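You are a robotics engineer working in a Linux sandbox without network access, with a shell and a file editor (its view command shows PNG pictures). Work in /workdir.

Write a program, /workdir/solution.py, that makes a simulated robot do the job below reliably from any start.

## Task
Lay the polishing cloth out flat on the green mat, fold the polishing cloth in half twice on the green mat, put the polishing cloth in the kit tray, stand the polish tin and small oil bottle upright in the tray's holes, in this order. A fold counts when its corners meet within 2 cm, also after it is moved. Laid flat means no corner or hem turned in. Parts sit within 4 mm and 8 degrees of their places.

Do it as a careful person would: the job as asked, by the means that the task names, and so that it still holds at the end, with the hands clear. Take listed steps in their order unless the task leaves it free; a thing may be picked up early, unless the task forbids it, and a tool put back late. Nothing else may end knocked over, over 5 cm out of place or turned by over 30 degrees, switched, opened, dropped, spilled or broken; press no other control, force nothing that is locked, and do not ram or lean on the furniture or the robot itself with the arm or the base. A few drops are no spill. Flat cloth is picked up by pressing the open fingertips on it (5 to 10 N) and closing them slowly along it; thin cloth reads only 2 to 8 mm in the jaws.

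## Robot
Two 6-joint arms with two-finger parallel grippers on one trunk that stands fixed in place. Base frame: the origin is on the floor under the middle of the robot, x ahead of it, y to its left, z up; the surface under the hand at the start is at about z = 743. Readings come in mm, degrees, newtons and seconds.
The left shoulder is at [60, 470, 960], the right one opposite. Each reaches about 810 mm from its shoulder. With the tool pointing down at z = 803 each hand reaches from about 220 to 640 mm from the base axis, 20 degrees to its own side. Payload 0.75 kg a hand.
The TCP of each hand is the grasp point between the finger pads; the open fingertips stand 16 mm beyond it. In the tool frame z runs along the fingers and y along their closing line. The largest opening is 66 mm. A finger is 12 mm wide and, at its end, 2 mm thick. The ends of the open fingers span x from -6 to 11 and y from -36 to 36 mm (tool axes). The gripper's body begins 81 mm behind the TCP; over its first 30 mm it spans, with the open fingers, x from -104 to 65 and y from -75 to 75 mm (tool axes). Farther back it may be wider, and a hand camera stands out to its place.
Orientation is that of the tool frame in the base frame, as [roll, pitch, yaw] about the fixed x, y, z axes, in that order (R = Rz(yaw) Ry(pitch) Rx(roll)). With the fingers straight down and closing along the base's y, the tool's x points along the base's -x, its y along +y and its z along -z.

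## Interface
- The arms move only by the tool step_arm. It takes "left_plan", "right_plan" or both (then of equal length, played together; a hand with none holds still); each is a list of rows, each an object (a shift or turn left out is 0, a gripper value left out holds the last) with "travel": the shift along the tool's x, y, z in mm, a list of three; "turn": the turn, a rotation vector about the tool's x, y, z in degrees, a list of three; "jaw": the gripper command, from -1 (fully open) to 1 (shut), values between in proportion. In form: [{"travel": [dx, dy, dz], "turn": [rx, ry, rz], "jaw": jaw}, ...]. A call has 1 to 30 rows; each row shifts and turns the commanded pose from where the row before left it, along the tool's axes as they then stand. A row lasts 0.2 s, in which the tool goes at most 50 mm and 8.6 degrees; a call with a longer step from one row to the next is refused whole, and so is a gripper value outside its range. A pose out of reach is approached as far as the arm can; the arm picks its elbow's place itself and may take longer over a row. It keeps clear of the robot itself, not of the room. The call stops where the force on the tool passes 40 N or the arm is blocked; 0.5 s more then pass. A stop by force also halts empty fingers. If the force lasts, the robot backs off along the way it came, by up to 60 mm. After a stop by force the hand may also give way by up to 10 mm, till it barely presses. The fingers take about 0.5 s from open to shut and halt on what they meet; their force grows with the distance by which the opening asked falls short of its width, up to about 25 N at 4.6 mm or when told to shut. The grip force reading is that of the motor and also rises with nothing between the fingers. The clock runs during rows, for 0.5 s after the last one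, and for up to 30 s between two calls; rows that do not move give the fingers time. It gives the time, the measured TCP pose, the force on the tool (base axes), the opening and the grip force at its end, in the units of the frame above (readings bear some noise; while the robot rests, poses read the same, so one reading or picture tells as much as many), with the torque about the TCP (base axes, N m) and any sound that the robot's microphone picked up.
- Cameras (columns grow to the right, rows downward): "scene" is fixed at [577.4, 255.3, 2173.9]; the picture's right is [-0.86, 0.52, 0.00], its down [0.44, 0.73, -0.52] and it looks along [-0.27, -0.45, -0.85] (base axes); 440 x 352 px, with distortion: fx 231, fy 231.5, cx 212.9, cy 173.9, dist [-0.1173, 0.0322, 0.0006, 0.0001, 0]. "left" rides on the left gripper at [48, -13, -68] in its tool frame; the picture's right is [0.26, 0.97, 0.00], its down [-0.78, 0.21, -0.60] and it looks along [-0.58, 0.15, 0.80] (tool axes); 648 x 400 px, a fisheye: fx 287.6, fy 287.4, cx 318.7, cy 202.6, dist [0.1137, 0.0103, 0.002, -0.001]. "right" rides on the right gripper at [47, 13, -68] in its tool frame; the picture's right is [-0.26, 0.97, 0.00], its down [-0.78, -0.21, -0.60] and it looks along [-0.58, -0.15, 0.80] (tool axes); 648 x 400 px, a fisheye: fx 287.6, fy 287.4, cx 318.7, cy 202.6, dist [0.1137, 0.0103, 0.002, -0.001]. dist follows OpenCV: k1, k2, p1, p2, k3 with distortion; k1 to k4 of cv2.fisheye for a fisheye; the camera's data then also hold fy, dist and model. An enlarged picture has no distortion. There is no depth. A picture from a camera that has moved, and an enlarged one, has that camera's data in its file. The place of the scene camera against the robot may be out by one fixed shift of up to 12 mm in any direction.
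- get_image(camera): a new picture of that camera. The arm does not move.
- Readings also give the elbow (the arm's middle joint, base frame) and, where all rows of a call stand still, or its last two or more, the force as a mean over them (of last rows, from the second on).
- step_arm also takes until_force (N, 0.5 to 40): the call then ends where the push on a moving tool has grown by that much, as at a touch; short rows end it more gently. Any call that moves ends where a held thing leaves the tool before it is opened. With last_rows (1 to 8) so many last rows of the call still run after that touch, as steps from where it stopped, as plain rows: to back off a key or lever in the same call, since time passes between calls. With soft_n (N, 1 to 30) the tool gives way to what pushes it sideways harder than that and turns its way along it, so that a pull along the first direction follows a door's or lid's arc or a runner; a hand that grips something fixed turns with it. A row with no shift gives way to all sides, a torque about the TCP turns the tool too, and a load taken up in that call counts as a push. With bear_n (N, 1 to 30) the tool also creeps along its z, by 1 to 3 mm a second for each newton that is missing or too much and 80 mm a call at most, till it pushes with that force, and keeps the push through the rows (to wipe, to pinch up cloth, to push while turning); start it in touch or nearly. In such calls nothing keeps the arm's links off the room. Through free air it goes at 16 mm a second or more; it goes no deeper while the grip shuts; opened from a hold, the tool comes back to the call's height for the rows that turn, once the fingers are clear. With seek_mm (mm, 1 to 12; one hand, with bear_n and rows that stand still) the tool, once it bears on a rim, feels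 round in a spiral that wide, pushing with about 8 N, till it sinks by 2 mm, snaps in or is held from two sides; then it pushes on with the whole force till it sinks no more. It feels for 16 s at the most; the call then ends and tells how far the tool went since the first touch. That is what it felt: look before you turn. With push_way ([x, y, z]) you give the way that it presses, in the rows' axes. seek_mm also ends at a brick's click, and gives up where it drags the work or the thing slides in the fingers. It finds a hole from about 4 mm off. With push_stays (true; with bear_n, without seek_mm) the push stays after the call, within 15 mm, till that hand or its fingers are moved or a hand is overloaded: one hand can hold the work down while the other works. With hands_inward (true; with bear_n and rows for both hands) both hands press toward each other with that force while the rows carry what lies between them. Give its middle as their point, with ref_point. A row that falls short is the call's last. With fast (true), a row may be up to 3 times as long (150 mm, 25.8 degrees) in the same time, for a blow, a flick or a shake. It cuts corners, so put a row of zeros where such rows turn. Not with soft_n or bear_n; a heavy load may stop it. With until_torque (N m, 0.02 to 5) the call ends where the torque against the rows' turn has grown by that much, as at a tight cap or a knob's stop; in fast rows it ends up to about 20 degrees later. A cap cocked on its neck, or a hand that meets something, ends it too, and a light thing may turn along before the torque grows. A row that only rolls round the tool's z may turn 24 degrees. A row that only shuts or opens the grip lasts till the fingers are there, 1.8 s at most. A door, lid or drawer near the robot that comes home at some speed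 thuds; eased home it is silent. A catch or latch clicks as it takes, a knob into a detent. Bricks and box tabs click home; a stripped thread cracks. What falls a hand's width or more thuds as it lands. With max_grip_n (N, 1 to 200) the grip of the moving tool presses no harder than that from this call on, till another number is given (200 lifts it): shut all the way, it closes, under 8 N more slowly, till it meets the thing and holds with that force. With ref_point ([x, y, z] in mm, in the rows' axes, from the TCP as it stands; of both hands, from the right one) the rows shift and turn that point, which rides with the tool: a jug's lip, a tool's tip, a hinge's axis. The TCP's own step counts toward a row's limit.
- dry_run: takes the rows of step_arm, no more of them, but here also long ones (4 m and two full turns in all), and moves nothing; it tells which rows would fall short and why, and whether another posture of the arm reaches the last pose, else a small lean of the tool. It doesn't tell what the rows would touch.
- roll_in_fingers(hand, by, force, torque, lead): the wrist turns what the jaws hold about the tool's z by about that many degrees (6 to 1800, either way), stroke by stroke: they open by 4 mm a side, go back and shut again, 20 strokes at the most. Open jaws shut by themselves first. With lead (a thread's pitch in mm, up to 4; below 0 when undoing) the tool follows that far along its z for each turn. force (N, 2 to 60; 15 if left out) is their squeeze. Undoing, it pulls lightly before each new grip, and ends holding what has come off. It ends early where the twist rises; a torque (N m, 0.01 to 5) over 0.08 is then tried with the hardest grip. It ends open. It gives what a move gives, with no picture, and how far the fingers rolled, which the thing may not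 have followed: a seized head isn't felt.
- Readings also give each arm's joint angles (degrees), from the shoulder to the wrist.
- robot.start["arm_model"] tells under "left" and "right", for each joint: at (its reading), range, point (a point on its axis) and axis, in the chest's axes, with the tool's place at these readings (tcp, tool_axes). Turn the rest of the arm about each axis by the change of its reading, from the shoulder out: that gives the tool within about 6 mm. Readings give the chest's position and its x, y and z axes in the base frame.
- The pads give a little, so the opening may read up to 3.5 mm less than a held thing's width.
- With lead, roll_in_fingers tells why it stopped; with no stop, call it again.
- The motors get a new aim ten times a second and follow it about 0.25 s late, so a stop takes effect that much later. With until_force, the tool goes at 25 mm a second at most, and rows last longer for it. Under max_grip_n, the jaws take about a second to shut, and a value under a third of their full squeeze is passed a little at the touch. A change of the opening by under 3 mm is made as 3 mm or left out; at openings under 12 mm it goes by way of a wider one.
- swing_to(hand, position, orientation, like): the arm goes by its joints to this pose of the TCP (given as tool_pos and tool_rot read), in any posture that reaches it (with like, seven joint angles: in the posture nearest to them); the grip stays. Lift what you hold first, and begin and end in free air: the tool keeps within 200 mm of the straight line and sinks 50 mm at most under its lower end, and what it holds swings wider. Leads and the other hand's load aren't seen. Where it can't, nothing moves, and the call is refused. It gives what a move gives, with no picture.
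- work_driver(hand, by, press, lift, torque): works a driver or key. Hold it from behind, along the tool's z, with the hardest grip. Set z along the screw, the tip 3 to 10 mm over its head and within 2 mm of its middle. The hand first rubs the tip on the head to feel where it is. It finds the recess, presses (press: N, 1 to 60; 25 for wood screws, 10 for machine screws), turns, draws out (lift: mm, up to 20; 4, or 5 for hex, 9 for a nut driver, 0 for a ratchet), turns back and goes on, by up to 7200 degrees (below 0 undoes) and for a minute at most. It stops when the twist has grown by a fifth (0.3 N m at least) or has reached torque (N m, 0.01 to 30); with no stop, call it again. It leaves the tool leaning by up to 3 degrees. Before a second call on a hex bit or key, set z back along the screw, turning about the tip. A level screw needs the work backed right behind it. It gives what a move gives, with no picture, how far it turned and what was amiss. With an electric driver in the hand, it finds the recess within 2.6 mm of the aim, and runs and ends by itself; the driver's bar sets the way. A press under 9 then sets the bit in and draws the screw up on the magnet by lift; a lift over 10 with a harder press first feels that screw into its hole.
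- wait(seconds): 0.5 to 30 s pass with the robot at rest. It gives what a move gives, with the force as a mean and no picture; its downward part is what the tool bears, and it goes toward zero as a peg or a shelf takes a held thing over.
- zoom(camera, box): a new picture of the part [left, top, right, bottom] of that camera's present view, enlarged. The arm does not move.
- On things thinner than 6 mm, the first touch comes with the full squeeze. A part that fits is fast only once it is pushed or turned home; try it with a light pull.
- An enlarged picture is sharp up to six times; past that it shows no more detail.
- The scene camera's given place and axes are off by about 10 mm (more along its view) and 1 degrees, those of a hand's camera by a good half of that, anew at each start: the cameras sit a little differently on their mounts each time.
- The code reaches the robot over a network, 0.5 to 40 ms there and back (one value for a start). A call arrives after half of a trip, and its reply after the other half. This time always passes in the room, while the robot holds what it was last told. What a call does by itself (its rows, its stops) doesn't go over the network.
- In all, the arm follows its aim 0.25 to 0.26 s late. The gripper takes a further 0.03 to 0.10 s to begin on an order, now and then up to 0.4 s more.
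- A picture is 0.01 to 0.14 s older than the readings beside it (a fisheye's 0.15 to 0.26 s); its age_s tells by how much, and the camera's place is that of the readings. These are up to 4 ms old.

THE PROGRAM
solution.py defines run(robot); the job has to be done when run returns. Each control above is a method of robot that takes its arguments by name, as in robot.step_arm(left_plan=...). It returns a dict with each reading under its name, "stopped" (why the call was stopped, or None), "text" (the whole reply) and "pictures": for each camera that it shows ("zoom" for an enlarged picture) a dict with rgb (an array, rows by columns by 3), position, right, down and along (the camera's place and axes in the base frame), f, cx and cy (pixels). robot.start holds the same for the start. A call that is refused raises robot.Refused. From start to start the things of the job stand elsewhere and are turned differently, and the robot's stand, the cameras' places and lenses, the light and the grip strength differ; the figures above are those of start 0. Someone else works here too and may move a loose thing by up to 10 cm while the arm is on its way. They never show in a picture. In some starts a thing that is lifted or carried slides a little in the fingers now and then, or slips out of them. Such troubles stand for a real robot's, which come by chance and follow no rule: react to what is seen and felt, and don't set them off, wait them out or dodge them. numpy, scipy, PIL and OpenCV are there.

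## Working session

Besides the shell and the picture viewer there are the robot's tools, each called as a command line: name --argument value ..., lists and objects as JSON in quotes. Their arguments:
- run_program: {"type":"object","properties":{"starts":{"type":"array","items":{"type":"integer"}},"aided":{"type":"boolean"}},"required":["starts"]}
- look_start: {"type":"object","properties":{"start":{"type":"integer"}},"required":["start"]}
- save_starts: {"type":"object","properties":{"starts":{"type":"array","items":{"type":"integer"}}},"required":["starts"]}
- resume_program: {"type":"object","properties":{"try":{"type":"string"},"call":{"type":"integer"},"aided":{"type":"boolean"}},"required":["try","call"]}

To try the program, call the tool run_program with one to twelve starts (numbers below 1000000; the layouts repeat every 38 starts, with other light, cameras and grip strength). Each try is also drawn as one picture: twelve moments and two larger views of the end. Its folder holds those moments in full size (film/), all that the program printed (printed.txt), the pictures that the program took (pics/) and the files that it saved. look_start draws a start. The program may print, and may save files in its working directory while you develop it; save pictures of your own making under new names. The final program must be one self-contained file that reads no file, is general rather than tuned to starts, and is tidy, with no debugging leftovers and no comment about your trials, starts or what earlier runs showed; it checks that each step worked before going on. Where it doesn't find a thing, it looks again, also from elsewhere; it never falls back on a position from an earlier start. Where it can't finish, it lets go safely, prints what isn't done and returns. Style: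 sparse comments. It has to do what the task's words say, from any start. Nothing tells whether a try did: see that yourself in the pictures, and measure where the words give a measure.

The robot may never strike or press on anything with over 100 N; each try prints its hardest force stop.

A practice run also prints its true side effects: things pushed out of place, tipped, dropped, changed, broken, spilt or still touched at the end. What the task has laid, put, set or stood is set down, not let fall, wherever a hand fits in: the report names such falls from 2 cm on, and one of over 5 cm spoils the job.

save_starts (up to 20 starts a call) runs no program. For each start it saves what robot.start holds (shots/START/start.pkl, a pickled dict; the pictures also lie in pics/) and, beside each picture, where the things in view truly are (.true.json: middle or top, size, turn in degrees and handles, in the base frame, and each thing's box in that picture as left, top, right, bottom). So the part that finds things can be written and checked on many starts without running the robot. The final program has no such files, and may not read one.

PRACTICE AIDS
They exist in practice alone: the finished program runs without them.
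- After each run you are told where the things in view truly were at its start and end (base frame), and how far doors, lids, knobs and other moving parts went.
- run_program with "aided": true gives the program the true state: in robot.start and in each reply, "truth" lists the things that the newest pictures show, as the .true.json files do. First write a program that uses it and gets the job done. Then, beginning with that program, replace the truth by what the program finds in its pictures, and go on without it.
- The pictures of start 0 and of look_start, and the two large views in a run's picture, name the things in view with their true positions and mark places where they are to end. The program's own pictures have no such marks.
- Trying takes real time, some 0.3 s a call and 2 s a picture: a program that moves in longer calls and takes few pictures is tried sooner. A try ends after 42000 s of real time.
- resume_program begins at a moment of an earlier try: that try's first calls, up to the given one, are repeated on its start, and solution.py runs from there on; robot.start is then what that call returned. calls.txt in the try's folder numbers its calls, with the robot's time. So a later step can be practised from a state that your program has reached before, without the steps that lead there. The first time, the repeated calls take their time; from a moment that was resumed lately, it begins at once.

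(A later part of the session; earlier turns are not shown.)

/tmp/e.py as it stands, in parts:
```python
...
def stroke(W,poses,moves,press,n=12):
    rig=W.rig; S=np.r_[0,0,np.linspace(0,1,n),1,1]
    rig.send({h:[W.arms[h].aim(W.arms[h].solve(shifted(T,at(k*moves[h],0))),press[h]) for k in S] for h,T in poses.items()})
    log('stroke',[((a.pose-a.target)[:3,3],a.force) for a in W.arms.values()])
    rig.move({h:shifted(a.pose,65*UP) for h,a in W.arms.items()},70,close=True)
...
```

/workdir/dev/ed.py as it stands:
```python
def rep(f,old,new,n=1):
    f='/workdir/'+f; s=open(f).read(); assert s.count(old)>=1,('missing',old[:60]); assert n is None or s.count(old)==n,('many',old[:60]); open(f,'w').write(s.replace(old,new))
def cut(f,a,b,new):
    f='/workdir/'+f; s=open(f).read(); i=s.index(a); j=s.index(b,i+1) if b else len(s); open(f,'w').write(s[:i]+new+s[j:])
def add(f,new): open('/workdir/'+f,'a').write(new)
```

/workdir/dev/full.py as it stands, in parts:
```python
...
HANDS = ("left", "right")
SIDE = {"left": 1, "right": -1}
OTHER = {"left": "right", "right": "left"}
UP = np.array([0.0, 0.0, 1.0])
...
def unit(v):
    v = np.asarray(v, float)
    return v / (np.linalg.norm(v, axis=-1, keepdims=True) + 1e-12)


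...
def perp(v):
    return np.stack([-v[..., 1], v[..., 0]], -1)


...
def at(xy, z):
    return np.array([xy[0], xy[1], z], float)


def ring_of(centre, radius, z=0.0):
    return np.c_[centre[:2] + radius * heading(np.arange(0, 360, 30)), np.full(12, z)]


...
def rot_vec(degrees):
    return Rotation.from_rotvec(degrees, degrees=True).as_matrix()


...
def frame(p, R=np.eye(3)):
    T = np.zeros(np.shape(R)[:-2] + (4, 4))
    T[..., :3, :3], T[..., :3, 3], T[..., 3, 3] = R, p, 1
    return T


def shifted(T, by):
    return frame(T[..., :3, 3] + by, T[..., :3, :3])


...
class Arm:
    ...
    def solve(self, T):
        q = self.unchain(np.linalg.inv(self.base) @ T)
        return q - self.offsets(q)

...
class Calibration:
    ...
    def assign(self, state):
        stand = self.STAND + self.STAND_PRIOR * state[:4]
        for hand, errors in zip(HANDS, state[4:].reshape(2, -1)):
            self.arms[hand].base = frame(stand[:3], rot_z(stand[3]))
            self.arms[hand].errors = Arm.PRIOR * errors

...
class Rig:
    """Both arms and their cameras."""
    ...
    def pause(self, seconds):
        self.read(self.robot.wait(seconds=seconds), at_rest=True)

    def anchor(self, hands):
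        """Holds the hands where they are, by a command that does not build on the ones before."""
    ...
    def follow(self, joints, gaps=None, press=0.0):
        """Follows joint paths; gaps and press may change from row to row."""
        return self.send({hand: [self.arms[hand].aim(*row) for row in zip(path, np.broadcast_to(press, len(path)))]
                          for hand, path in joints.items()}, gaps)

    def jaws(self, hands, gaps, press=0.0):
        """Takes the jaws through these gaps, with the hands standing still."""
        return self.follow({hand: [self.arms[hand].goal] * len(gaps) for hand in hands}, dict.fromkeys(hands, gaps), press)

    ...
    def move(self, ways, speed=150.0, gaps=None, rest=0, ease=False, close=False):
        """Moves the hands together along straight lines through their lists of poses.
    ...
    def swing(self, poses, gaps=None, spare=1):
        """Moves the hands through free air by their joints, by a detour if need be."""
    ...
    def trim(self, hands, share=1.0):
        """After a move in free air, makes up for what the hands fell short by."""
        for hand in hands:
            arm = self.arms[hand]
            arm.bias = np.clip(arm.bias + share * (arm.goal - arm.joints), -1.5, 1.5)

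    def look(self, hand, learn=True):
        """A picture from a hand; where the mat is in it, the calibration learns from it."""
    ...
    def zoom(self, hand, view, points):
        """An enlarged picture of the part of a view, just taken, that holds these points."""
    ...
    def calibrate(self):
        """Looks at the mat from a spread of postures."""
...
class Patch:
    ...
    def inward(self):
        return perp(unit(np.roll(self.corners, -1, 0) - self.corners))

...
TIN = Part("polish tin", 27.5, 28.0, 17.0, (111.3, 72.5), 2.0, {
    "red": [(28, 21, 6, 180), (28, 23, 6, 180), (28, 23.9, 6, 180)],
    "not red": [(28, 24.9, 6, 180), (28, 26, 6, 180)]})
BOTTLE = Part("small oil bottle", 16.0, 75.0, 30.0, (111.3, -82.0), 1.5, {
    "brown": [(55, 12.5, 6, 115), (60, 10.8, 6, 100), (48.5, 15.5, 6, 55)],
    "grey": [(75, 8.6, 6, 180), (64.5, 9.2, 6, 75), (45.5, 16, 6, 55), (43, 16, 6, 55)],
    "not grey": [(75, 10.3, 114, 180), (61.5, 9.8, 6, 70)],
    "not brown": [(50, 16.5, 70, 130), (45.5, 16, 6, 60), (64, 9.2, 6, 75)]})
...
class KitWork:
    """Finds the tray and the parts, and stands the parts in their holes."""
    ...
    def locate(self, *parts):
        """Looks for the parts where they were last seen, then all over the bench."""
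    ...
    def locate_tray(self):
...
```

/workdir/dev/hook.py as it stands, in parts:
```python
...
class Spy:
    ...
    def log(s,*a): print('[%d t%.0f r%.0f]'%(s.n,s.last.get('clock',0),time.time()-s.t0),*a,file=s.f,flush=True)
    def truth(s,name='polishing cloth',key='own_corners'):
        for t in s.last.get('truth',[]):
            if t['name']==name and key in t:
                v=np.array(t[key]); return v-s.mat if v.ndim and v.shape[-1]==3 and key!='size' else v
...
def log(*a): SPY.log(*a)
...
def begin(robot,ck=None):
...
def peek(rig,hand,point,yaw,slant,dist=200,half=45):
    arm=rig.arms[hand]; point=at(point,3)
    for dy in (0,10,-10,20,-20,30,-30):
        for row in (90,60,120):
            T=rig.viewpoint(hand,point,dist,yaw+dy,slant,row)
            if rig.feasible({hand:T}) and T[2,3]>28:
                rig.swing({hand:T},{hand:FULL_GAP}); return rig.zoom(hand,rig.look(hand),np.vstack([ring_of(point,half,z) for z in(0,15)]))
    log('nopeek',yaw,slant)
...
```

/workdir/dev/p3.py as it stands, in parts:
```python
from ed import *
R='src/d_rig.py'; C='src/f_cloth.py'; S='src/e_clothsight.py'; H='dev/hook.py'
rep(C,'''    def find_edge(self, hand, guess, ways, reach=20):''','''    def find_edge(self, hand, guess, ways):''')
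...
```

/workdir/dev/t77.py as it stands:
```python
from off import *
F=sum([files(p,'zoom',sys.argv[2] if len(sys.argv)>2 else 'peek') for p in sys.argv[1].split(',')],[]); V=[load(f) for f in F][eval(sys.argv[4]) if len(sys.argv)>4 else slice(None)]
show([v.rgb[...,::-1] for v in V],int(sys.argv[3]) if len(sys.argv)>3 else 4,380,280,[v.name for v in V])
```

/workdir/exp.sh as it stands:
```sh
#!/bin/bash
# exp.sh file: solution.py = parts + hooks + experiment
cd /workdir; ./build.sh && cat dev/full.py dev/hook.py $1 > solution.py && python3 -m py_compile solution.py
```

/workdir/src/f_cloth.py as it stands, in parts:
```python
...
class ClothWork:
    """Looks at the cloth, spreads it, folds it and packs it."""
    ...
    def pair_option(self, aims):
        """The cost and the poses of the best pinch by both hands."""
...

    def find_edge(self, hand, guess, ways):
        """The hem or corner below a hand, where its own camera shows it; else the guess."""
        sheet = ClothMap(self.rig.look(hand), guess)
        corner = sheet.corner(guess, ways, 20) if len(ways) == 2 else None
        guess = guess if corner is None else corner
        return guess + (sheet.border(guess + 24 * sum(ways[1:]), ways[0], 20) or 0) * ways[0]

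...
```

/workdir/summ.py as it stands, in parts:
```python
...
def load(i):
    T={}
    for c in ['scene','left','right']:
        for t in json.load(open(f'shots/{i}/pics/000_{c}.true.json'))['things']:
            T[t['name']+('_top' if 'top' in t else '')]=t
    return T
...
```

View /workdir/pics/a.png

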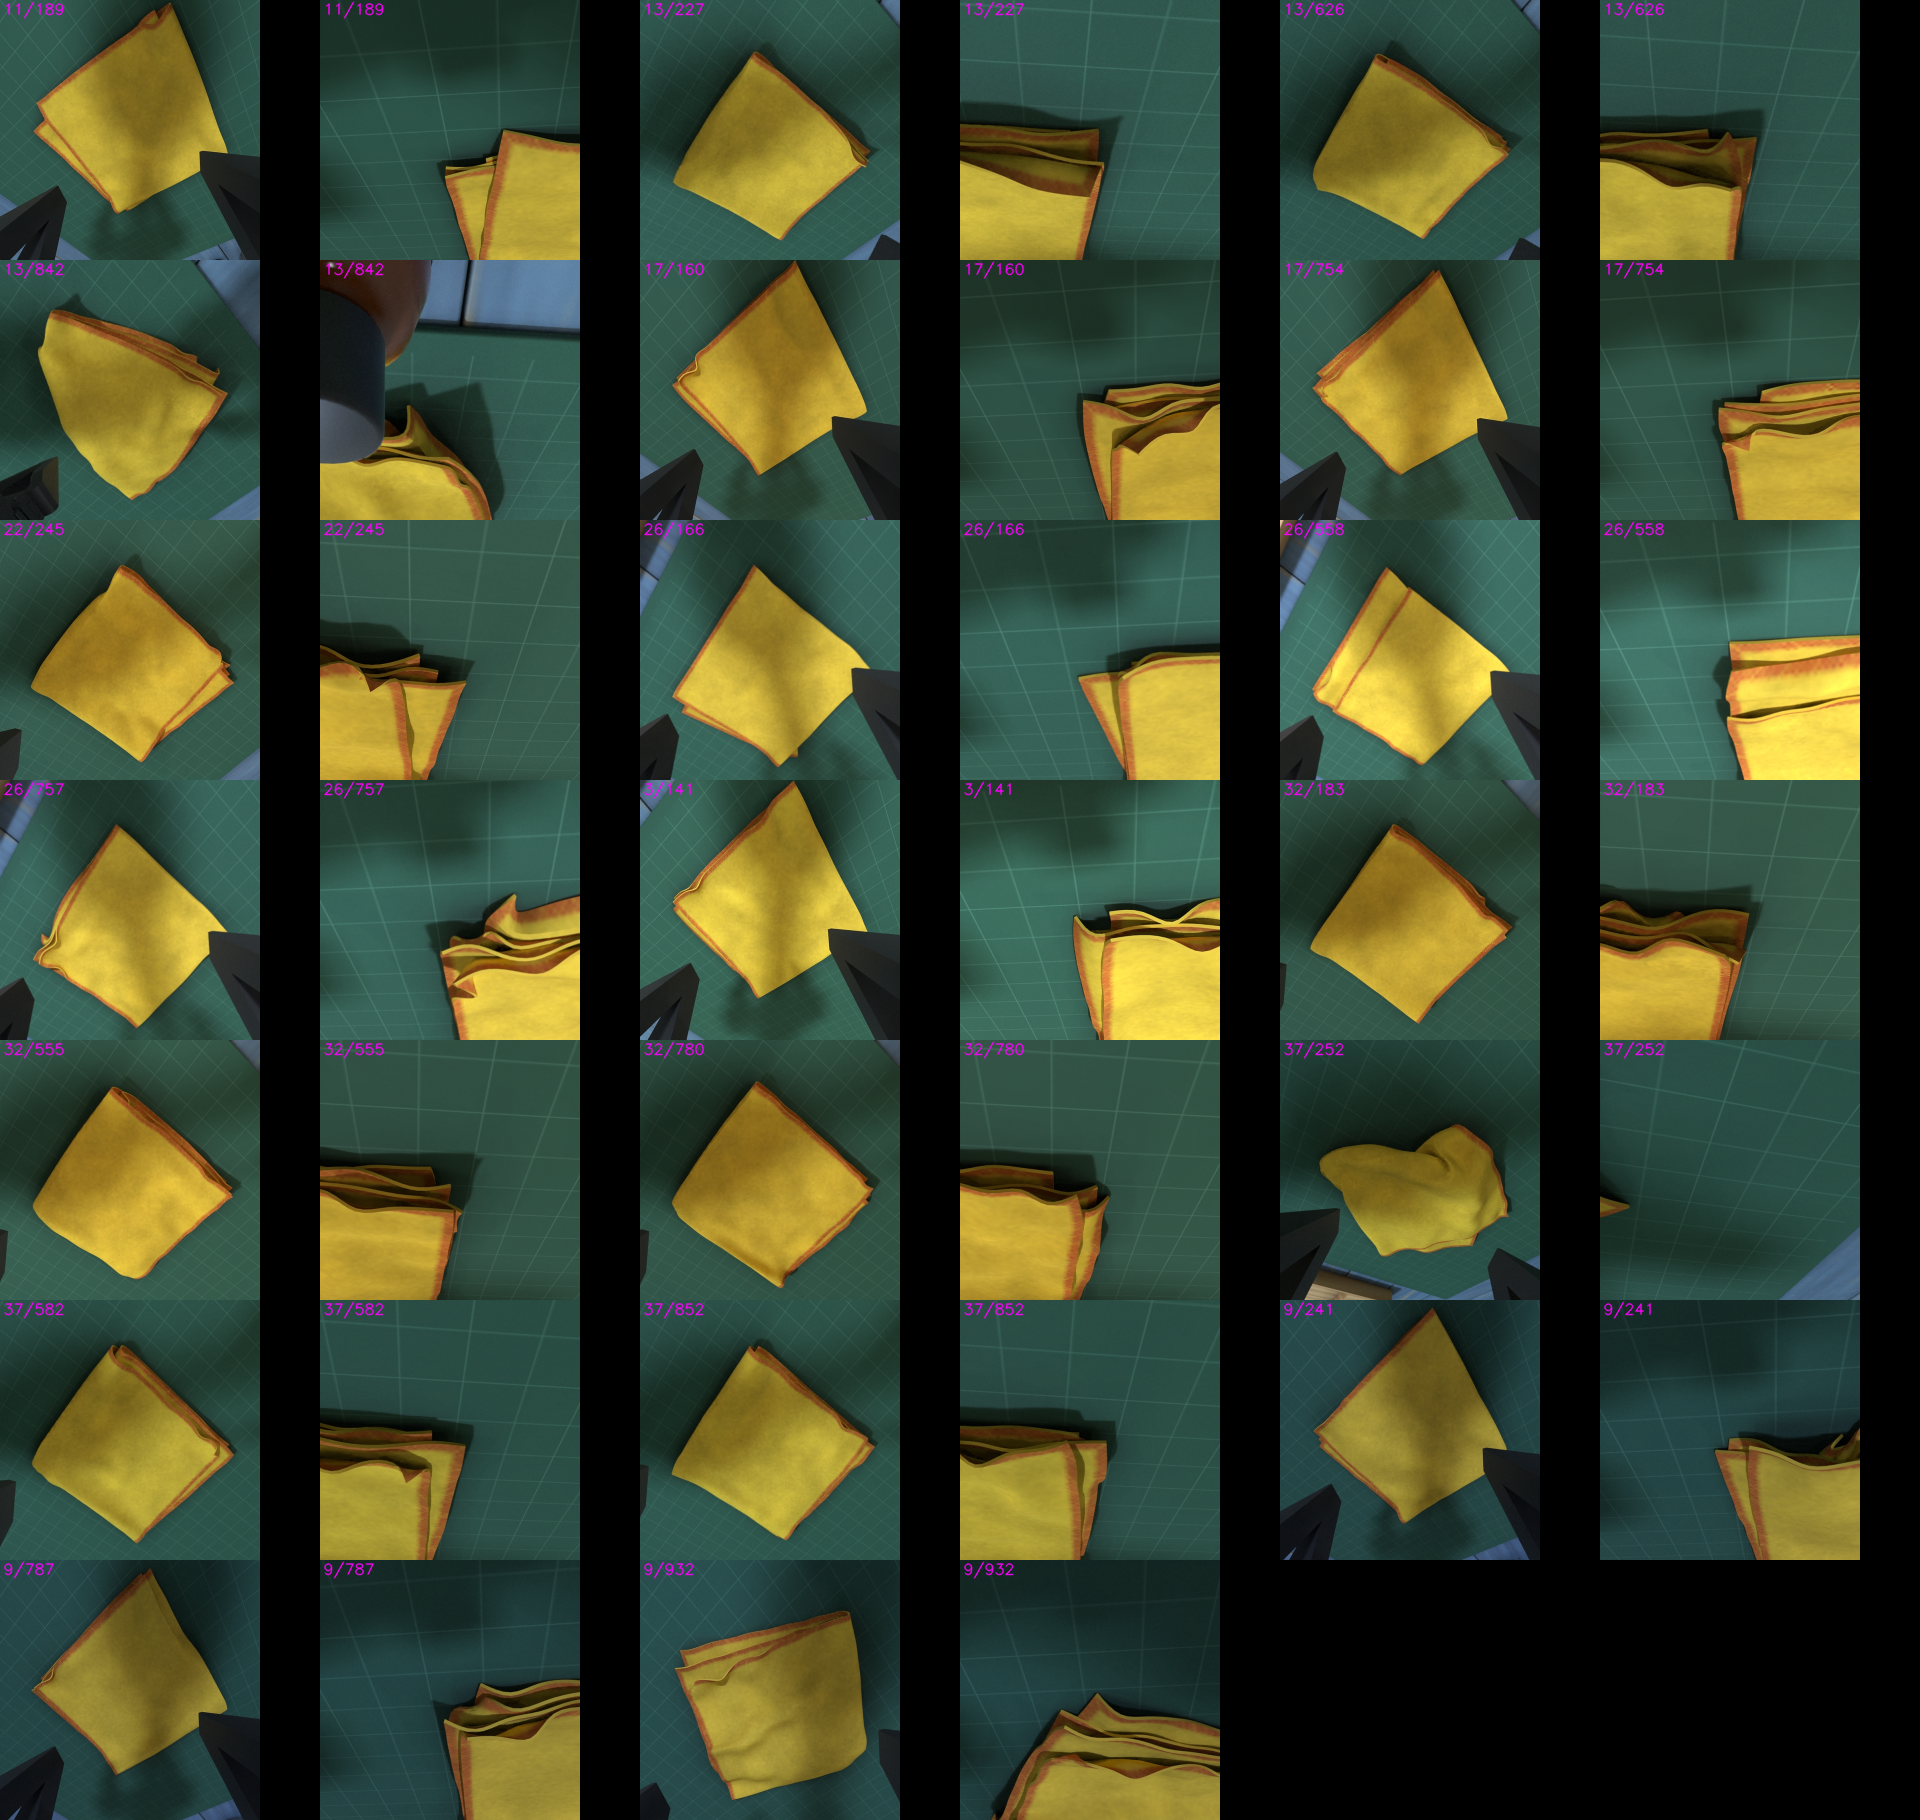

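```bash
cd /workdir/dev && python3 t75.py '086*' h | grep -v -E 'flat|packed' | awk '/hang/{n++; if(n%2==0) next} {print}' | grep -B2 packet | grep -v '^--' | sed -e 's/  */ /g'
```

```text
 strip 138 -2 2 -2 2 | -5 5 -1 1 | 3 1 1 2 MIS 11
 hang 154 -5 9 7 -10 | -5 -4 -3 11 | -12 -6 4 1 MIS 25
 packet 189 -6 10 10 -13 | -3 -5 -4 13 | 3 5 9 1 MIS 30
 strip 177 -2 2 4 -4 | -2 2 2 -2 | 11 5 6 19 MIS 16
 hang 192 -4 4 2 -2 | 4 5 -5 -4 | -15 -13 8 20 MIS 36
 packet 227 -8 3 5 0 | 2 4 -2 -5 | 1 1 10 23 MIS 24
 strip 587 -3 3 -2 2 | 2 -2 5 -5 | 5 2 1 21 MIS 23
 hang 603 -6 9 -1 -3 | 7 -1 -2 -5 | -17 -9 0 27 MIS 46
 packet 626 -9 9 -1 0 | 2 -2 2 -2 | 1 1 1 22 MIS 23
 strip 787 -5 5 0 0 | 1 -1 0 0 | 15 1 4 7 MIS 17
 hang 803 -14 8 4 3 | 2 1 -2 -1 | -19 -2 13 15 MIS 38
 packet 842 -22 -2 13 10 | -8 6 2 -2 | 1 3 21 22 MIS 42
 strip 117 -8 8 4 -4 | 3 -3 4 -4 | 25 7 1 21 MIS 25
 hang 131 -2 7 7 -13 | 4 -8 2 2 | -18 -9 -6 22 MIS 41
 packet 160 -2 8 7 -13 | 4 -8 2 0 | 3 5 5 26 MIS 31
 strip 709 0 0 5 -5 | -1 1 7 -7 | 4 2 2 12 MIS 21
 hang 725 -1 7 6 -12 | 6 0 4 -10 | -8 -7 9 22 MIS 36
 packet 754 -9 5 7 -4 | 9 1 2 -12 | 4 3 6 15 MIS 24
 strip 198 2 -2 11 -11 | -6 6 -1 1 | 24 10 2 12 MIS 24
 hang 214 3 2 15 -21 | 6 -2 -6 2 | -16 -11 5 16 MIS 40
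 packet 245 -2 5 16 -19 | 5 -3 -6 4 | 3 4 6 17 MIS 38
 strip 124 -5 5 -2 2 | -1 1 -2 2 | 15 1 8 16 MIS 17
 hang 140 -6 14 -6 -3 | -6 -6 2 10 | -31 -3 5 10 MIS 44
 packet 166 -6 15 -5 -3 | -3 -10 4 9 | 1 2 9 14 MIS 29
 strip 520 -3 3 -5 5 | -15 15 11 -11 | 13 1 1 5 MIS 32
 hang 536 -5 3 -1 2 | -17 14 14 -12 | -16 0 3 12 MIS 37
 packet 558 -10 2 2 6 | -24 20 17 -13 | 1 1 10 12 MIS 46
 strip 713 3 -3 0 0 | -2 2 2 -2 | 27 2 4 16 MIS 26
 hang 731 -3 -2 6 0 | -9 -2 8 4 | -40 -12 -2 12 MIS 54
 packet 757 -16 -2 10 6 | 10 -8 2 -5 | 1 11 17 26 MIS 37
 strip 99 -2 2 1 -1 | 5 -5 2 -2 | 18 4 1 12 MIS 18
 hang 115 0 4 6 -10 | 4 -9 0 5 | -28 -15 -6 14 MIS 43
 packet 141 -6 4 7 -6 | 6 -10 -1 4 | 5 2 1 14 MIS 21
 strip 138 -7 7 2 -2 | -5 5 -1 1 | 20 1 10 11 MIS 26
 hang 156 -14 10 2 0 | -6 4 -2 4 | -25 3 17 20 MIS 48
 packet 183 -20 11 8 2 | -7 6 -4 5 | 1 3 17 19 MIS 34
 strip 516 -2 2 -2 2 | -2 2 3 -3 | 14 1 8 8 MIS 14
 hang 532 -1 3 2 -3 | 0 4 -2 -2 | -16 0 10 9 MIS 26
 packet 555 -6 0 4 2 | 1 2 -3 -1 | 1 7 15 16 MIS 18
 strip 735 3 -3 3 -3 | -4 4 -2 2 | 7 7 1 11 MIS 12
 hang 749 -6 4 9 -6 | 4 -1 -10 6 | -1 -4 1 17 MIS 27
 packet 780 -12 4 10 -4 | 7 -3 -11 6 | 3 1 1 11 MIS 28
 strip 205 -2 2 6 -6 | 8 -8 -7 7 | 16 1 2 14 MIS 23
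 hang 221 -2 2 2 -2 | -35 -12 -2 48 | -26 7 61 34 MIS 102
 packet 252 -31 -3 25 9 | 17 -9 -39 31 | 1 9 1 7 MIS 79
 strip 543 3 -3 7 -7 | -9 9 6 -6 | 10 1 2 11 MIS 22
 hang 559 4 4 6 -16 | -7 2 9 -4 | -27 0 1 14 MIS 46
 packet 582 -8 2 14 -8 | 3 6 1 -11 | 2 4 5 14 MIS 26
 strip 807 3 -3 2 -2 | 1 -1 2 -2 | 14 7 1 3 MIS 9
 hang 821 6 -2 6 -10 | -2 -8 4 6 | -20 -12 3 10 MIS 35
 packet 852 -1 0 8 -6 | -1 -7 3 6 | 1 1 6 8 MIS 16
 strip 196 -4 4 1 -1 | -1 1 2 -2 | 9 2 2 12 MIS 11
 hang 210 -14 10 10 -5 | 9 -5 -7 4 | -17 -5 10 19 MIS 40
 packet 241 -30 10 16 4 | -1 -1 -7 9 | 1 1 2 10 MIS 47
 strip 750 6 -6 2 -2 | 2 -2 1 -1 | 15 5 4 10 MIS 16
 hang 764 0 -7 8 -1 | 1 -9 6 3 | -22 -7 8 19 MIS 41
 packet 787 -4 -5 9 1 | 5 -9 2 2 | 1 4 13 20 MIS 20
 strip 881 -2 2 4 -4 | 0 0 5 -5 | 10 4 5 5 MIS 13
 hang 897 -2 4 6 -8 | 0 3 4 -8 | -19 -13 6 14 MIS 35
 packet 932 -9 5 3 1 | 12 2 5 -19 | 1 1 10 9 MIS 34
```

```bash
cd /workdir/dev && python3 - <<'E'
from ed import *
f='src/f_cloth.py'
rep(f,'''    def find_edge(self, hand, guess, ways):''','''    def stroke(self, poses, ends, inwards, roll=2.5, press=5.0):
        """Pins the cloth with the shut fingertips and opens them, so that the outer ones smooth it out to these ends."""
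        rig, gaps = self.rig, np.linspace(0, 60, 11)[1:]
        axes = {hand: T[:2, 1] * np.sign(T[:2, 1] @ inwards[hand]) for hand, T in poses.items()}
        poses = {hand: frame(at(ends[hand] + 52 * axes[hand], T[2, 3] + 1), rot_vec(at(roll * perp(axes[hand]), 0)) @ T[:3, :3])
                 for hand, T in poses.items()}

        def above(height, gap=0):
            return {hand: shifted(T, at(-gap / 2 * axes[hand], height)) for hand, T in poses.items()}

        rig.swing(above(50), dict.fromkeys(poses, 0))
        rig.move(above(16), 70, rest=2, close=True)
        rig.trim(poses)
        rig.move(above(0), 30, close=True)
        rig.jaws(poses, [0] * 2, [press / 2, press])
        rig.follow({hand: self.arms[hand].solve(np.array([above(0, gap)[hand] for gap in gaps])) for hand in poses},
                   dict.fromkeys(poses, gaps), press)
        rig.move(above(50, gaps[-1]), 70, close=True)

    def find_edge(self, hand, guess, ways):''')
add('dev/hook.py','''def rebuild(robot,s):
    global SPY
    SPY=Spy(robot); SPY.start=pickle.load(open('/workdir/shots/%d/start.pkl'%s,'rb')); rig=SPY.rig=Rig(SPY); SPY.get_image(camera='scene'); rig.pause(.5); rig.anchor(HANDS)
    c=rig.calibration; c.state[:2]=(-SPY.mat[:2]-c.STAND[:2])/300; c.assign(c.state); rig.calibrate(); K=KitWork(rig); K.locate(TIN,BOTTLE); K.locate_tray(); return rig
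''')
E
cat > e25.py <<'E'
@guarded
def run(robot):
    global SNAP
    SNAP=False
    rig=begin(robot,CK); P=SPY.extra['P']; W=ClothWork(rig); m=W.side
    def tr(tag):
        for h in HANDS: v=rig.look(h,False); (lambda peek:peek())(lambda:rig.zoom(h,v,np.vstack([ring_of(C[h]+12*(a+b[h]),45,z) for z in(0,15)])))
        log('TEST',tag,SPY.truth().round().astype(int).tolist())
    C={h:P.corners[np.argmax(P.corners@[-1,SIDE[h]])] for h in HANDS}; a=P.inward[np.argmax(P.inward[:,0])]; b={h:unit(C[OTHER[h]]-C[h]) for h in HANDS}
    tr('before')
    for ear,skew in PLAN:
        ends={h:C[h]+ear*b[h] for h in HANDS}; inw={h:unit(a+skew*b[h]) for h in HANDS}
        _,poses=W.pair_option({h:(ends[h]+35*inw[h],inw[h]) for h in HANDS})
        W.stroke(poses,ends,inw,*ARGS); tr((ear,skew))
E
cat > x25.sh <<'E'
#!/bin/bash
cd /workdir; (cat dev/e25.py; echo "CK='$1.pkl'; PLAN=$2; ARGS=$3") > /tmp/e.py; ./exp.sh /tmp/e.py
E
chmod +x x25.sh; ./x25.sh 086_start17/ck_117 '[(28,0),(3,.8),(14,.3)]' '()'
```

```text
(no output)
```

resume_program --try "086_start17" --call 117 --aided true

```text
start 17: the program ran to its end; ended at 202 s after 37 calls; force stops 0; side effects: none; picture: runs/088_start17/film.png
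truly, at the start (base frame, mm): polishing cloth middle [359.0, 29.0, 757.0], its own corners [[271.0, 90.0, 744.0], [368.0, 48.0, 744.0], [486.0, -24.0, 744.0], [282.0, -4.0, 744.0]], 27% lying open; green mat top [393.0, 81.0, 743.0], turned -90.0 degrees; kit tray top [314.0, -304.0, 745.0], turned -90.0 degrees; polish tin middle [233.0, 395.0, 754.0], turned 146.0 degrees; small oil bottle middle [429.0, 389.0, 777.0], turned -173.0 degrees; kit tray middle [353.0, -304.0, 755.0], turned -90.0 degrees
truly, at the end (base frame, mm): polishing cloth middle [388.0, 25.0, 745.0], its own corners [[305.0, 184.0, 748.0], [303.0, -130.0, 750.0], [301.0, -132.0, 744.0], [318.0, 188.0, 744.0]], 50% lying open; green mat top [393.0, 81.0, 743.0], turned -90.0 degrees; kit tray top [314.0, -304.0, 745.0], turned -90.0 degrees; polish tin middle [233.0, 395.0, 754.0], turned 146.0 degrees; small oil bottle middle [429.0, 389.0, 777.0], turned -173.0 degrees; kit tray middle [353.0, -304.0, 755.0], turned -90.0 degrees
```

```bash
cd /workdir/dev && ./x25.sh 086_start32/ck_138 '[(3,.8),(28,0),(14,.3)]' '()'
```

```text
(no output)
```

resume_program --try "086_start32" --call 138 --aided true

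```text
start 32: the program ran to its end; ended at 219 s after 37 calls; force stops 0; side effects: none; picture: runs/089_start32/film.png
truly, at the start (base frame, mm): polishing cloth middle [403.0, -99.0, 760.0], its own corners [[343.0, -1.0, 744.0], [404.0, -106.0, 744.0], [512.0, -203.0, 744.0], [332.0, -82.0, 746.0]], 25% lying open; green mat top [443.0, -69.0, 743.0], turned -90.0 degrees; kit tray top [364.0, -454.0, 745.0], turned -90.0 degrees; polish tin middle [337.0, 232.0, 754.0], turned 9.0 degrees; small oil bottle middle [486.0, 226.0, 777.0], turned -149.0 degrees; kit tray middle [403.0, -454.0, 755.0], turned -90.0 degrees
truly, at the end (base frame, mm): polishing cloth middle [368.0, -43.0, 745.0], its own corners [[312.0, 129.0, 751.0], [272.0, -186.0, 759.0], [265.0, -195.0, 744.0], [312.0, 125.0, 748.0]], 51% lying open; green mat top [443.0, -69.0, 743.0], turned -90.0 degrees; kit tray top [364.0, -454.0, 745.0], turned -90.0 degrees; polish tin middle [337.0, 232.0, 754.0], turned 9.0 degrees; small oil bottle middle [486.0, 226.0, 777.0], turned -149.0 degrees; kit tray middle [403.0, -454.0, 755.0], turned -90.0 degrees
```

```bash
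cd /workdir/dev && grep -h -E 'TEST|Error|Failure' ../runs/08[89]*/log.txt; python3 t77.py '088*,089*' tr 4
```

```text
[121 t166 r4] TEST before [[-77, 87, 25], [-82, -202, 21], [-91, -210, 1], [-71, 103, 7]]
[132 t180 r31] TEST (28, 0) [[-81, 97, 11], [-90, -209, 9], [-93, -210, 1], [-65, 104, 4]]
[143 t191 r57] TEST (3, 0.8) [[-83, 101, 6], [-92, -212, 9], [-95, -213, 1], [-70, 107, 1]]
[154 t202 r84] TEST (14, 0.3) [[-88, 103, 5], [-90, -211, 7], [-92, -213, 1], [-75, 107, 1]]
[142 t184 r3] TEST before [[-124, 191, 11], [-139, -109, 20], [-150, -122, 1], [-122, 194, 10]]
[153 t197 r31] TEST (3, 0.8) [[-128, 197, 8], [-168, -118, 16], [-173, -126, 1], [-127, 194, 6]]
[164 t208 r56] TEST (28, 0) [[-126, 196, 7], [-168, -117, 16], [-173, -127, 1], [-125, 193, 5]]
[175 t219 r83] TEST (14, 0.3) [[-131, 198, 8], [-171, -117, 16], [-178, -126, 1], [-131, 194, 5]]
```

View /workdir/pics/a.png

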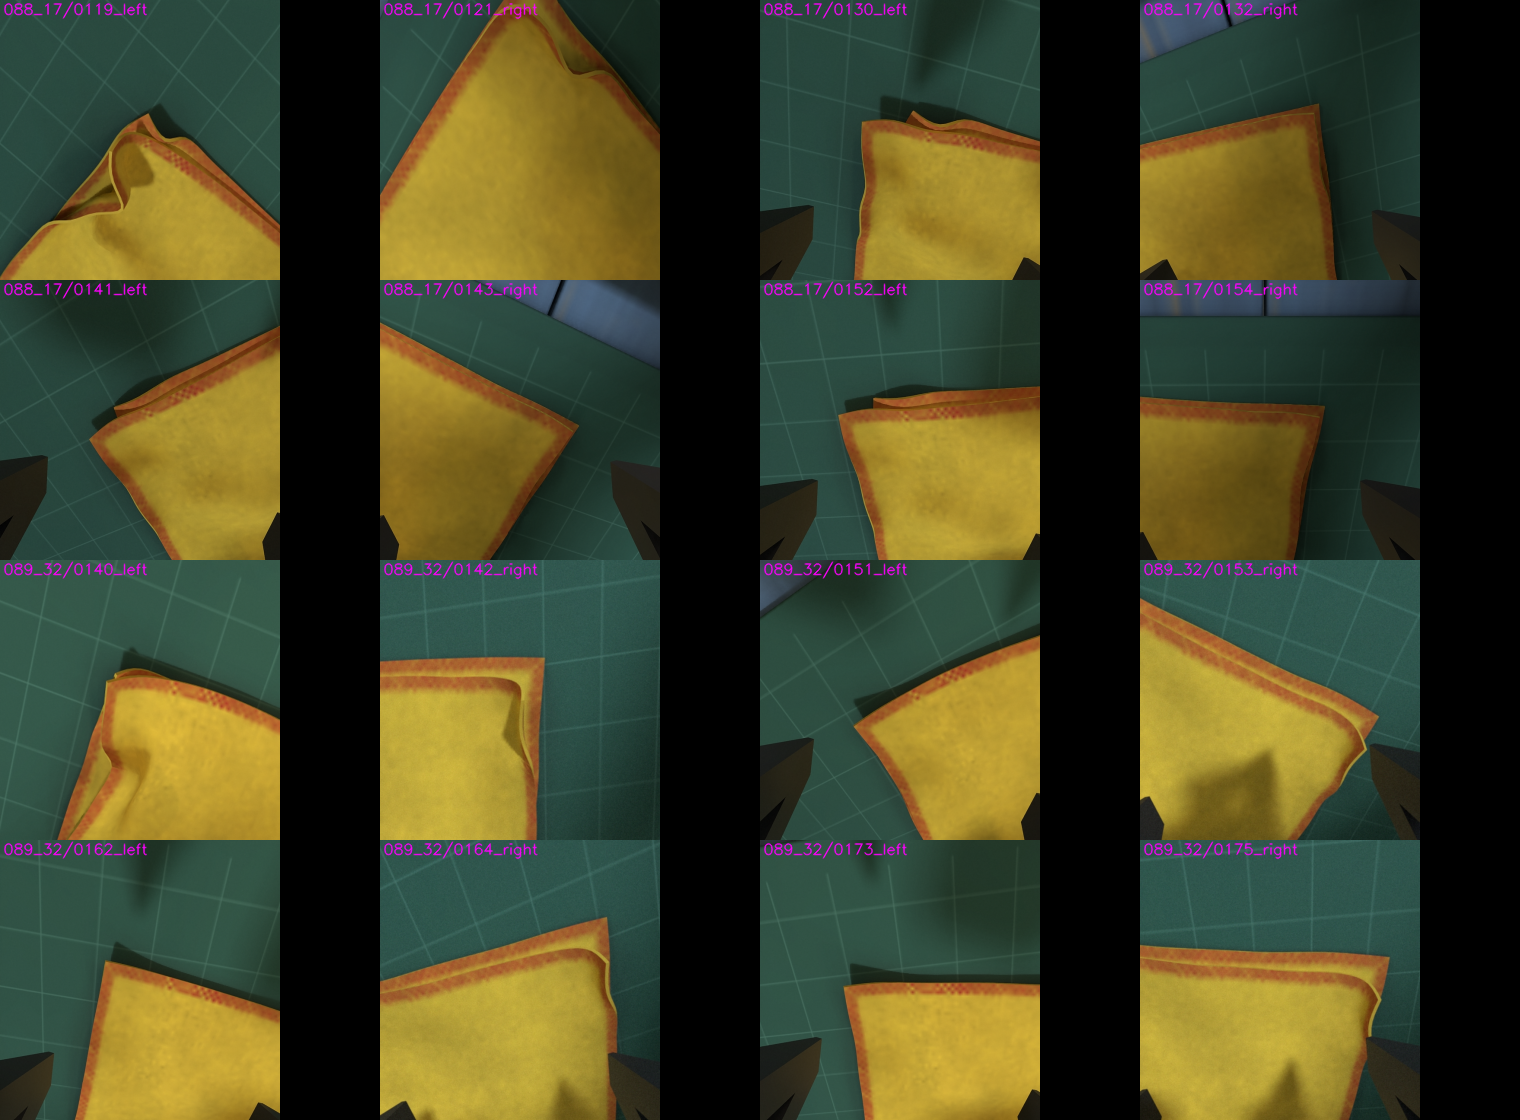

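```bash
cd /workdir/dev && python3 - <<'E'
from ed import *
f='src/f_cloth.py'
cut(f,'    def stroke(self','    def find_edge(','''    def stroke(self, poses, ends, inwards, r0=8, r1=3.2, press=5.0):
        """Pins the cloth with the inner fingertips and opens the jaws, so that the outer ones smooth it out to these ends."""
        rig, gaps, rolls = self.rig, np.linspace(10, 64, 10), np.linspace(r0, r1, 10)
        ways = {}
        for hand, T in poses.items():
            axis = T[:2, 1] * np.sign(T[:2, 1] @ inwards[hand])
            turns = rot_vec(np.outer(rolls, at(perp(axis), 0))) @ T[:3, :3]
            ways[hand] = frame(at(ends[hand] + 58 * axis, T[2, 3]) + gaps[:, None] / 2 * turns[:, :, 1] * np.sign(turns[:, 2:, 1]), turns)

        def above(height, row=0):
            return {hand: shifted(way[row], height * UP) for hand, way in ways.items()}

        rig.swing(above(50), dict.fromkeys(ways, gaps[0]))
        rig.move(above(16), 70, rest=2, close=True)
        rig.trim(ways)
        rig.move(above(0), 30, close=True)
        rig.jaws(ways, [gaps[0]] * 2, [press / 2, press])
        rig.follow({hand: self.arms[hand].solve(way) for hand, way in ways.items()}, dict.fromkeys(ways, gaps), press)
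        rig.jaws(ways, [gaps[-1]], press)
        rig.move(above(50, -1), 70, close=True)

''')
E
./x25.sh 086_start32/ck_138 '[(3,.8),(28,0),(3,.8)]' '()'
```

```text
(no output)
```

resume_program --try "086_start32" --call 138 --aided true

```text
start 32: the program ran to its end; ended at 221 s after 40 calls; force stops 0; side effects: none; picture: runs/090_start32/film.png
truly, at the start (base frame, mm): polishing cloth middle [403.0, -99.0, 760.0], its own corners [[343.0, -1.0, 744.0], [404.0, -106.0, 744.0], [512.0, -203.0, 744.0], [332.0, -82.0, 746.0]], 25% lying open; green mat top [443.0, -69.0, 743.0], turned -90.0 degrees; kit tray top [364.0, -454.0, 745.0], turned -90.0 degrees; polish tin middle [337.0, 232.0, 754.0], turned 9.0 degrees; small oil bottle middle [486.0, 226.0, 777.0], turned -149.0 degrees; kit tray middle [403.0, -454.0, 755.0], turned -90.0 degrees
truly, at the end (base frame, mm): polishing cloth middle [397.0, -34.0, 745.0], its own corners [[330.0, 130.0, 753.0], [307.0, -179.0, 758.0], [304.0, -188.0, 744.0], [330.0, 126.0, 750.0]], 50% lying open; green mat top [443.0, -69.0, 743.0], turned -90.0 degrees; kit tray top [364.0, -454.0, 745.0], turned -90.0 degrees; polish tin middle [337.0, 232.0, 754.0], turned 9.0 degrees; small oil bottle middle [486.0, 226.0, 777.0], turned -149.0 degrees; kit tray middle [403.0, -454.0, 755.0], turned -90.0 degrees
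```

```bash
cd /workdir/dev && ./x25.sh 086_start22/ck_198 '[(28,0),(3,.8),(3,.8)]' '()'
```

```text
(no output)
```

resume_program --try "086_start22" --call 198 --aided true

```text
start 22: the program ran to its end; ended at 318 s after 40 calls; force stops 0; side effects: none; picture: runs/091_start22/film.png
truly, at the start (base frame, mm): polishing cloth middle [381.0, -76.0, 761.0], its own corners [[345.0, 15.0, 744.0], [372.0, -71.0, 744.0], [430.0, -204.0, 744.0], [334.0, -20.0, 747.0]], 23% lying open; green mat top [393.0, -19.0, 743.0], turned -90.0 degrees; kit tray top [314.0, -404.0, 745.0], turned -90.0 degrees; polish tin middle [327.0, 305.0, 754.0], turned 53.0 degrees; small oil bottle middle [455.0, 292.0, 777.0], turned -142.0 degrees; kit tray middle [353.0, -404.0, 755.0], turned -90.0 degrees
truly, at the end (base frame, mm): polishing cloth middle [393.0, -28.0, 746.0], its own corners [[300.0, 128.0, 745.0], [294.0, 109.0, 753.0], [331.0, -197.0, 753.0], [330.0, -191.0, 745.0]], 50% lying open; green mat top [393.0, -19.0, 743.0], turned -90.0 degrees; kit tray top [314.0, -404.0, 745.0], turned -90.0 degrees; polish tin middle [327.0, 305.0, 754.0], turned 53.0 degrees; small oil bottle middle [455.0, 292.0, 777.0], turned -142.0 degrees; kit tray middle [353.0, -404.0, 755.0], turned -90.0 degrees
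```

```bash
cd /workdir/dev && ./x25.sh 086_start26/ck_124 '[(28,0),(3,.8),(3,.8)]' '()'
```

```text
(no output)
```

resume_program --try "086_start26" --call 124 --aided true

```text
start 26: the program ran to its end; ended at 215 s after 40 calls; force stops 0; side effects: none; picture: runs/092_start26/film.png
truly, at the start (base frame, mm): polishing cloth middle [347.0, 136.0, 759.0], its own corners [[265.0, 191.0, 744.0], [342.0, 139.0, 744.0], [487.0, 90.0, 744.0], [275.0, 114.0, 744.0]], 27% lying open; green mat top [393.0, 131.0, 743.0], turned -90.0 degrees; kit tray top [314.0, -254.0, 745.0], turned -90.0 degrees; polish tin middle [280.0, 436.0, 754.0], turned 155.0 degrees; small oil bottle middle [506.0, 416.0, 777.0], turned 86.0 degrees; kit tray middle [353.0, -254.0, 755.0], turned -90.0 degrees
truly, at the end (base frame, mm): polishing cloth middle [395.0, 76.0, 745.0], its own corners [[319.0, -87.0, 754.0], [311.0, 230.0, 755.0], [313.0, 239.0, 744.0], [324.0, -83.0, 749.0]], 50% lying open; green mat top [393.0, 131.0, 743.0], turned -90.0 degrees; kit tray top [314.0, -254.0, 745.0], turned -90.0 degrees; polish tin middle [280.0, 436.0, 754.0], turned 155.0 degrees; small oil bottle middle [506.0, 416.0, 777.0], turned 86.0 degrees; kit tray middle [353.0, -254.0, 755.0], turned -90.0 degrees
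```

```bash
cd /workdir/dev && grep -h -E 'TEST|Error|Failure' ../runs/09[012]*/log.txt
```

```text
[142 t184 r3] TEST before [[-124, 191, 11], [-139, -109, 20], [-150, -122, 1], [-122, 194, 10]]
[154 t198 r38] TEST (3, 0.8) [[-119, 197, 12], [-144, -110, 17], [-148, -119, 1], [-119, 196, 10]]
[166 t210 r72] TEST (28, 0) [[-116, 197, 10], [-142, -110, 15], [-145, -119, 1], [-116, 194, 7]]
[178 t221 r105] TEST (3, 0.8) [[-113, 199, 10], [-136, -110, 15], [-139, -119, 1], [-113, 195, 7]]
[202 t278 r3] TEST before [[-97, 146, 2], [-97, 124, 12], [-50, -172, 24], [-62, -169, 10]]
[214 t294 r30] TEST (28, 0) [[-95, 148, 2], [-102, 129, 10], [-60, -179, 12], [-61, -173, 2]]
[226 t306 r58] TEST (3, 0.8) [[-95, 147, 2], [-101, 127, 10], [-61, -179, 10], [-63, -172, 2]]
[238 t317 r88] TEST (3, 0.8) [[-93, 147, 2], [-99, 128, 10], [-62, -178, 10], [-63, -172, 2]]
[128 t176 r3] TEST before [[-80, -215, 16], [-82, 97, 15], [-84, 107, 1], [-76, -211, 8]]
[140 t191 r32] TEST (28, 0) [[-80, -216, 13], [-85, 97, 12], [-83, 107, 1], [-75, -213, 7]]
[152 t204 r61] TEST (3, 0.8) [[-75, -217, 11], [-83, 98, 12], [-81, 107, 1], [-70, -213, 6]]
[164 t215 r81] TEST (3, 0.8) [[-74, -218, 11], [-82, 99, 12], [-80, 108, 1], [-69, -214, 6]]
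```

```bash
cd /workdir/dev && python3 - <<'E'
from ed import *
f='src/f_cloth.py'
rep(f,'r0=8, r1=3.2, press=5.0):','r0=8, r1=3.2, r2=0.5, span=68, press=5.0):')
rep(f,'np.linspace(10, 64, 10), np.linspace(r0, r1, 10)','np.r_[10:65:6, 64, 64, 64], np.r_[np.linspace(r0, r1, 10), r1, r2, r2]')
rep(f,'ends[hand] + 58 * axis','ends[hand] + span * axis')
rep(f,'''gaps[:, None] / 2 * turns[:, :, 1] * np.sign(turns[:, 2:, 1]), turns)''','''gaps[:, None] / 2 * turns[:, :, 1] * -np.sign(T[:2, 1] @ axis), turns)''')
E
./x25.sh 086_start32/ck_138 '[(28,0),(5,.8),(10,.3)]' '()'; python3 t77.py '090*,092*' tr 4 'slice(4,None)'
```

```text
(no output)
```

View /workdir/pics/a.png

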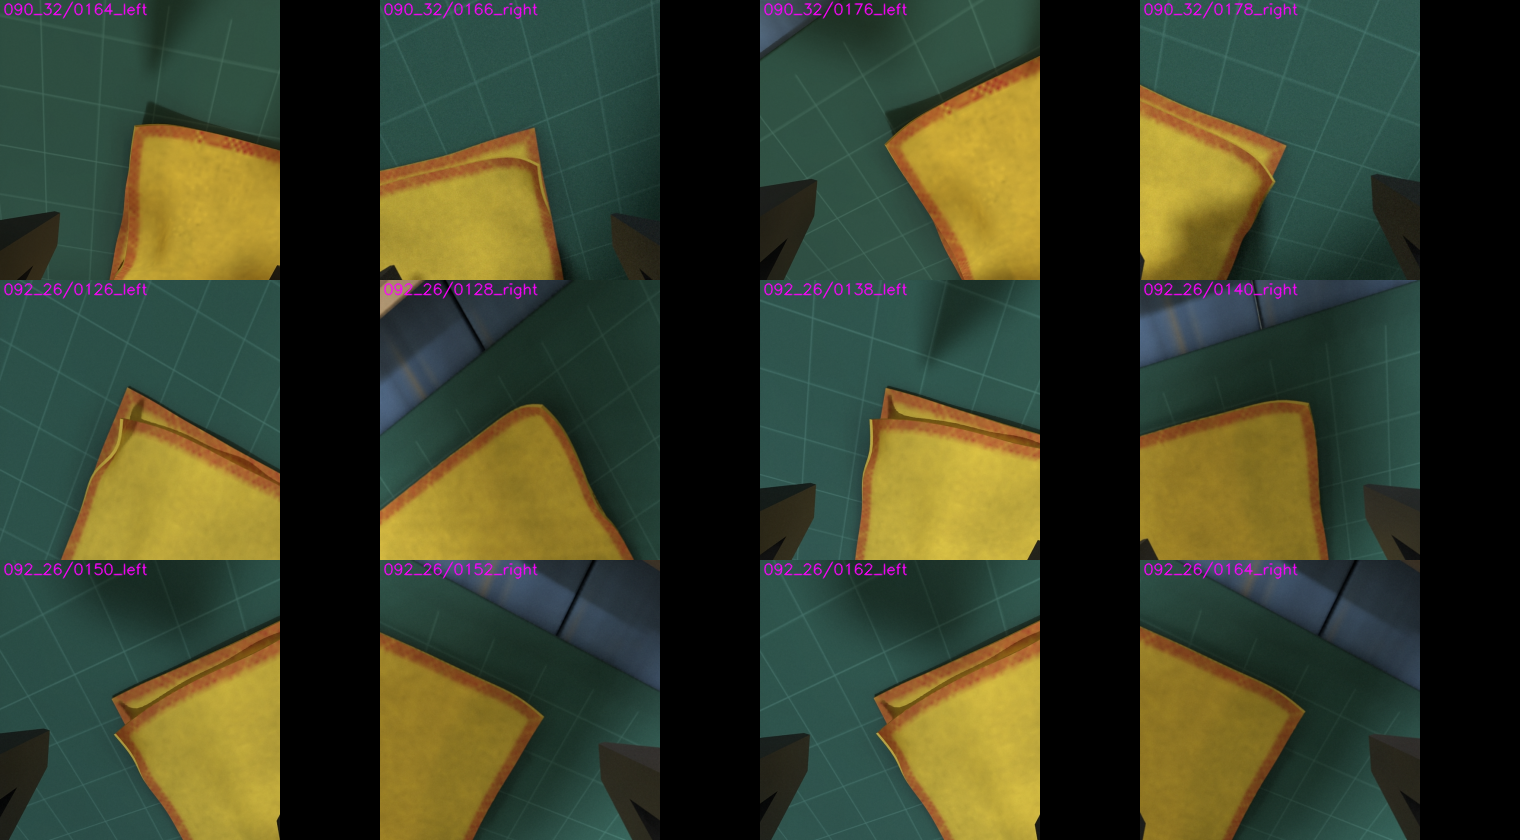

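resume_program --try "086_start32" --call 138 --aided true

```text
start 32: the program ran to its end; ended at 223 s after 40 calls; force stops 0; side effects: none; picture: runs/093_start32/film.png
truly, at the start (base frame, mm): polishing cloth middle [403.0, -99.0, 760.0], its own corners [[343.0, -1.0, 744.0], [404.0, -106.0, 744.0], [512.0, -203.0, 744.0], [332.0, -82.0, 746.0]], 25% lying open; green mat top [443.0, -69.0, 743.0], turned -90.0 degrees; kit tray top [364.0, -454.0, 745.0], turned -90.0 degrees; polish tin middle [337.0, 232.0, 754.0], turned 9.0 degrees; small oil bottle middle [486.0, 226.0, 777.0], turned -149.0 degrees; kit tray middle [403.0, -454.0, 755.0], turned -90.0 degrees
truly, at the end (base frame, mm): polishing cloth middle [392.0, -34.0, 745.0], its own corners [[325.0, 133.0, 750.0], [300.0, -185.0, 753.0], [301.0, -193.0, 744.0], [326.0, 130.0, 748.0]], 51% lying open; green mat top [443.0, -69.0, 743.0], turned -90.0 degrees; kit tray top [364.0, -454.0, 745.0], turned -90.0 degrees; polish tin middle [337.0, 232.0, 754.0], turned 9.0 degrees; small oil bottle middle [486.0, 226.0, 777.0], turned -149.0 degrees; kit tray middle [403.0, -454.0, 755.0], turned -90.0 degrees
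```

```bash
cd /workdir/dev && ./x25.sh 086_start26/ck_124 '[(28,0),(5,.8),(10,.3)]' '()'
```

```text
(no output)
```

resume_program --try "086_start26" --call 124 --aided true

```text
start 26: the program ran to its end; ended at 218 s after 40 calls; force stops 0; side effects: none; picture: runs/094_start26/film.png
truly, at the start (base frame, mm): polishing cloth middle [347.0, 136.0, 759.0], its own corners [[265.0, 191.0, 744.0], [342.0, 139.0, 744.0], [487.0, 90.0, 744.0], [275.0, 114.0, 744.0]], 27% lying open; green mat top [393.0, 131.0, 743.0], turned -90.0 degrees; kit tray top [314.0, -254.0, 745.0], turned -90.0 degrees; polish tin middle [280.0, 436.0, 754.0], turned 155.0 degrees; small oil bottle middle [506.0, 416.0, 777.0], turned 86.0 degrees; kit tray middle [353.0, -254.0, 755.0], turned -90.0 degrees
truly, at the end (base frame, mm): polishing cloth middle [397.0, 74.0, 745.0], its own corners [[322.0, -92.0, 751.0], [310.0, 228.0, 753.0], [314.0, 237.0, 744.0], [326.0, -89.0, 748.0]], 50% lying open; green mat top [393.0, 131.0, 743.0], turned -90.0 degrees; kit tray top [314.0, -254.0, 745.0], turned -90.0 degrees; polish tin middle [280.0, 436.0, 754.0], turned 155.0 degrees; small oil bottle middle [506.0, 416.0, 777.0], turned 86.0 degrees; kit tray middle [353.0, -254.0, 755.0], turned -90.0 degrees
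```

```bash
cd /workdir/dev && grep -h -E 'TEST|Error|Failure' ../runs/09[34]*/log.txt
```

```text
[142 t184 r3] TEST before [[-124, 191, 11], [-139, -109, 20], [-150, -122, 1], [-122, 194, 10]]
[154 t198 r37] TEST (28, 0) [[-123, 201, 8], [-148, -115, 14], [-149, -124, 1], [-121, 199, 5]]
[166 t211 r70] TEST (5, 0.8) [[-119, 201, 7], [-148, -116, 13], [-148, -124, 1], [-118, 199, 5]]
[178 t223 r101] TEST (10, 0.3) [[-118, 202, 7], [-143, -116, 10], [-142, -124, 1], [-117, 199, 5]]
[128 t176 r2] TEST before [[-80, -215, 16], [-82, 97, 15], [-84, 107, 1], [-76, -211, 8]]
[140 t192 r33] TEST (28, 0) [[-76, -219, 11], [-87, 98, 12], [-84, 107, 1], [-71, -216, 6]]
[152 t205 r65] TEST (5, 0.8) [[-75, -222, 8], [-84, 99, 11], [-80, 108, 1], [-70, -218, 5]]
[164 t218 r94] TEST (10, 0.3) [[-71, -223, 8], [-83, 97, 10], [-79, 106, 1], [-67, -220, 5]]
```

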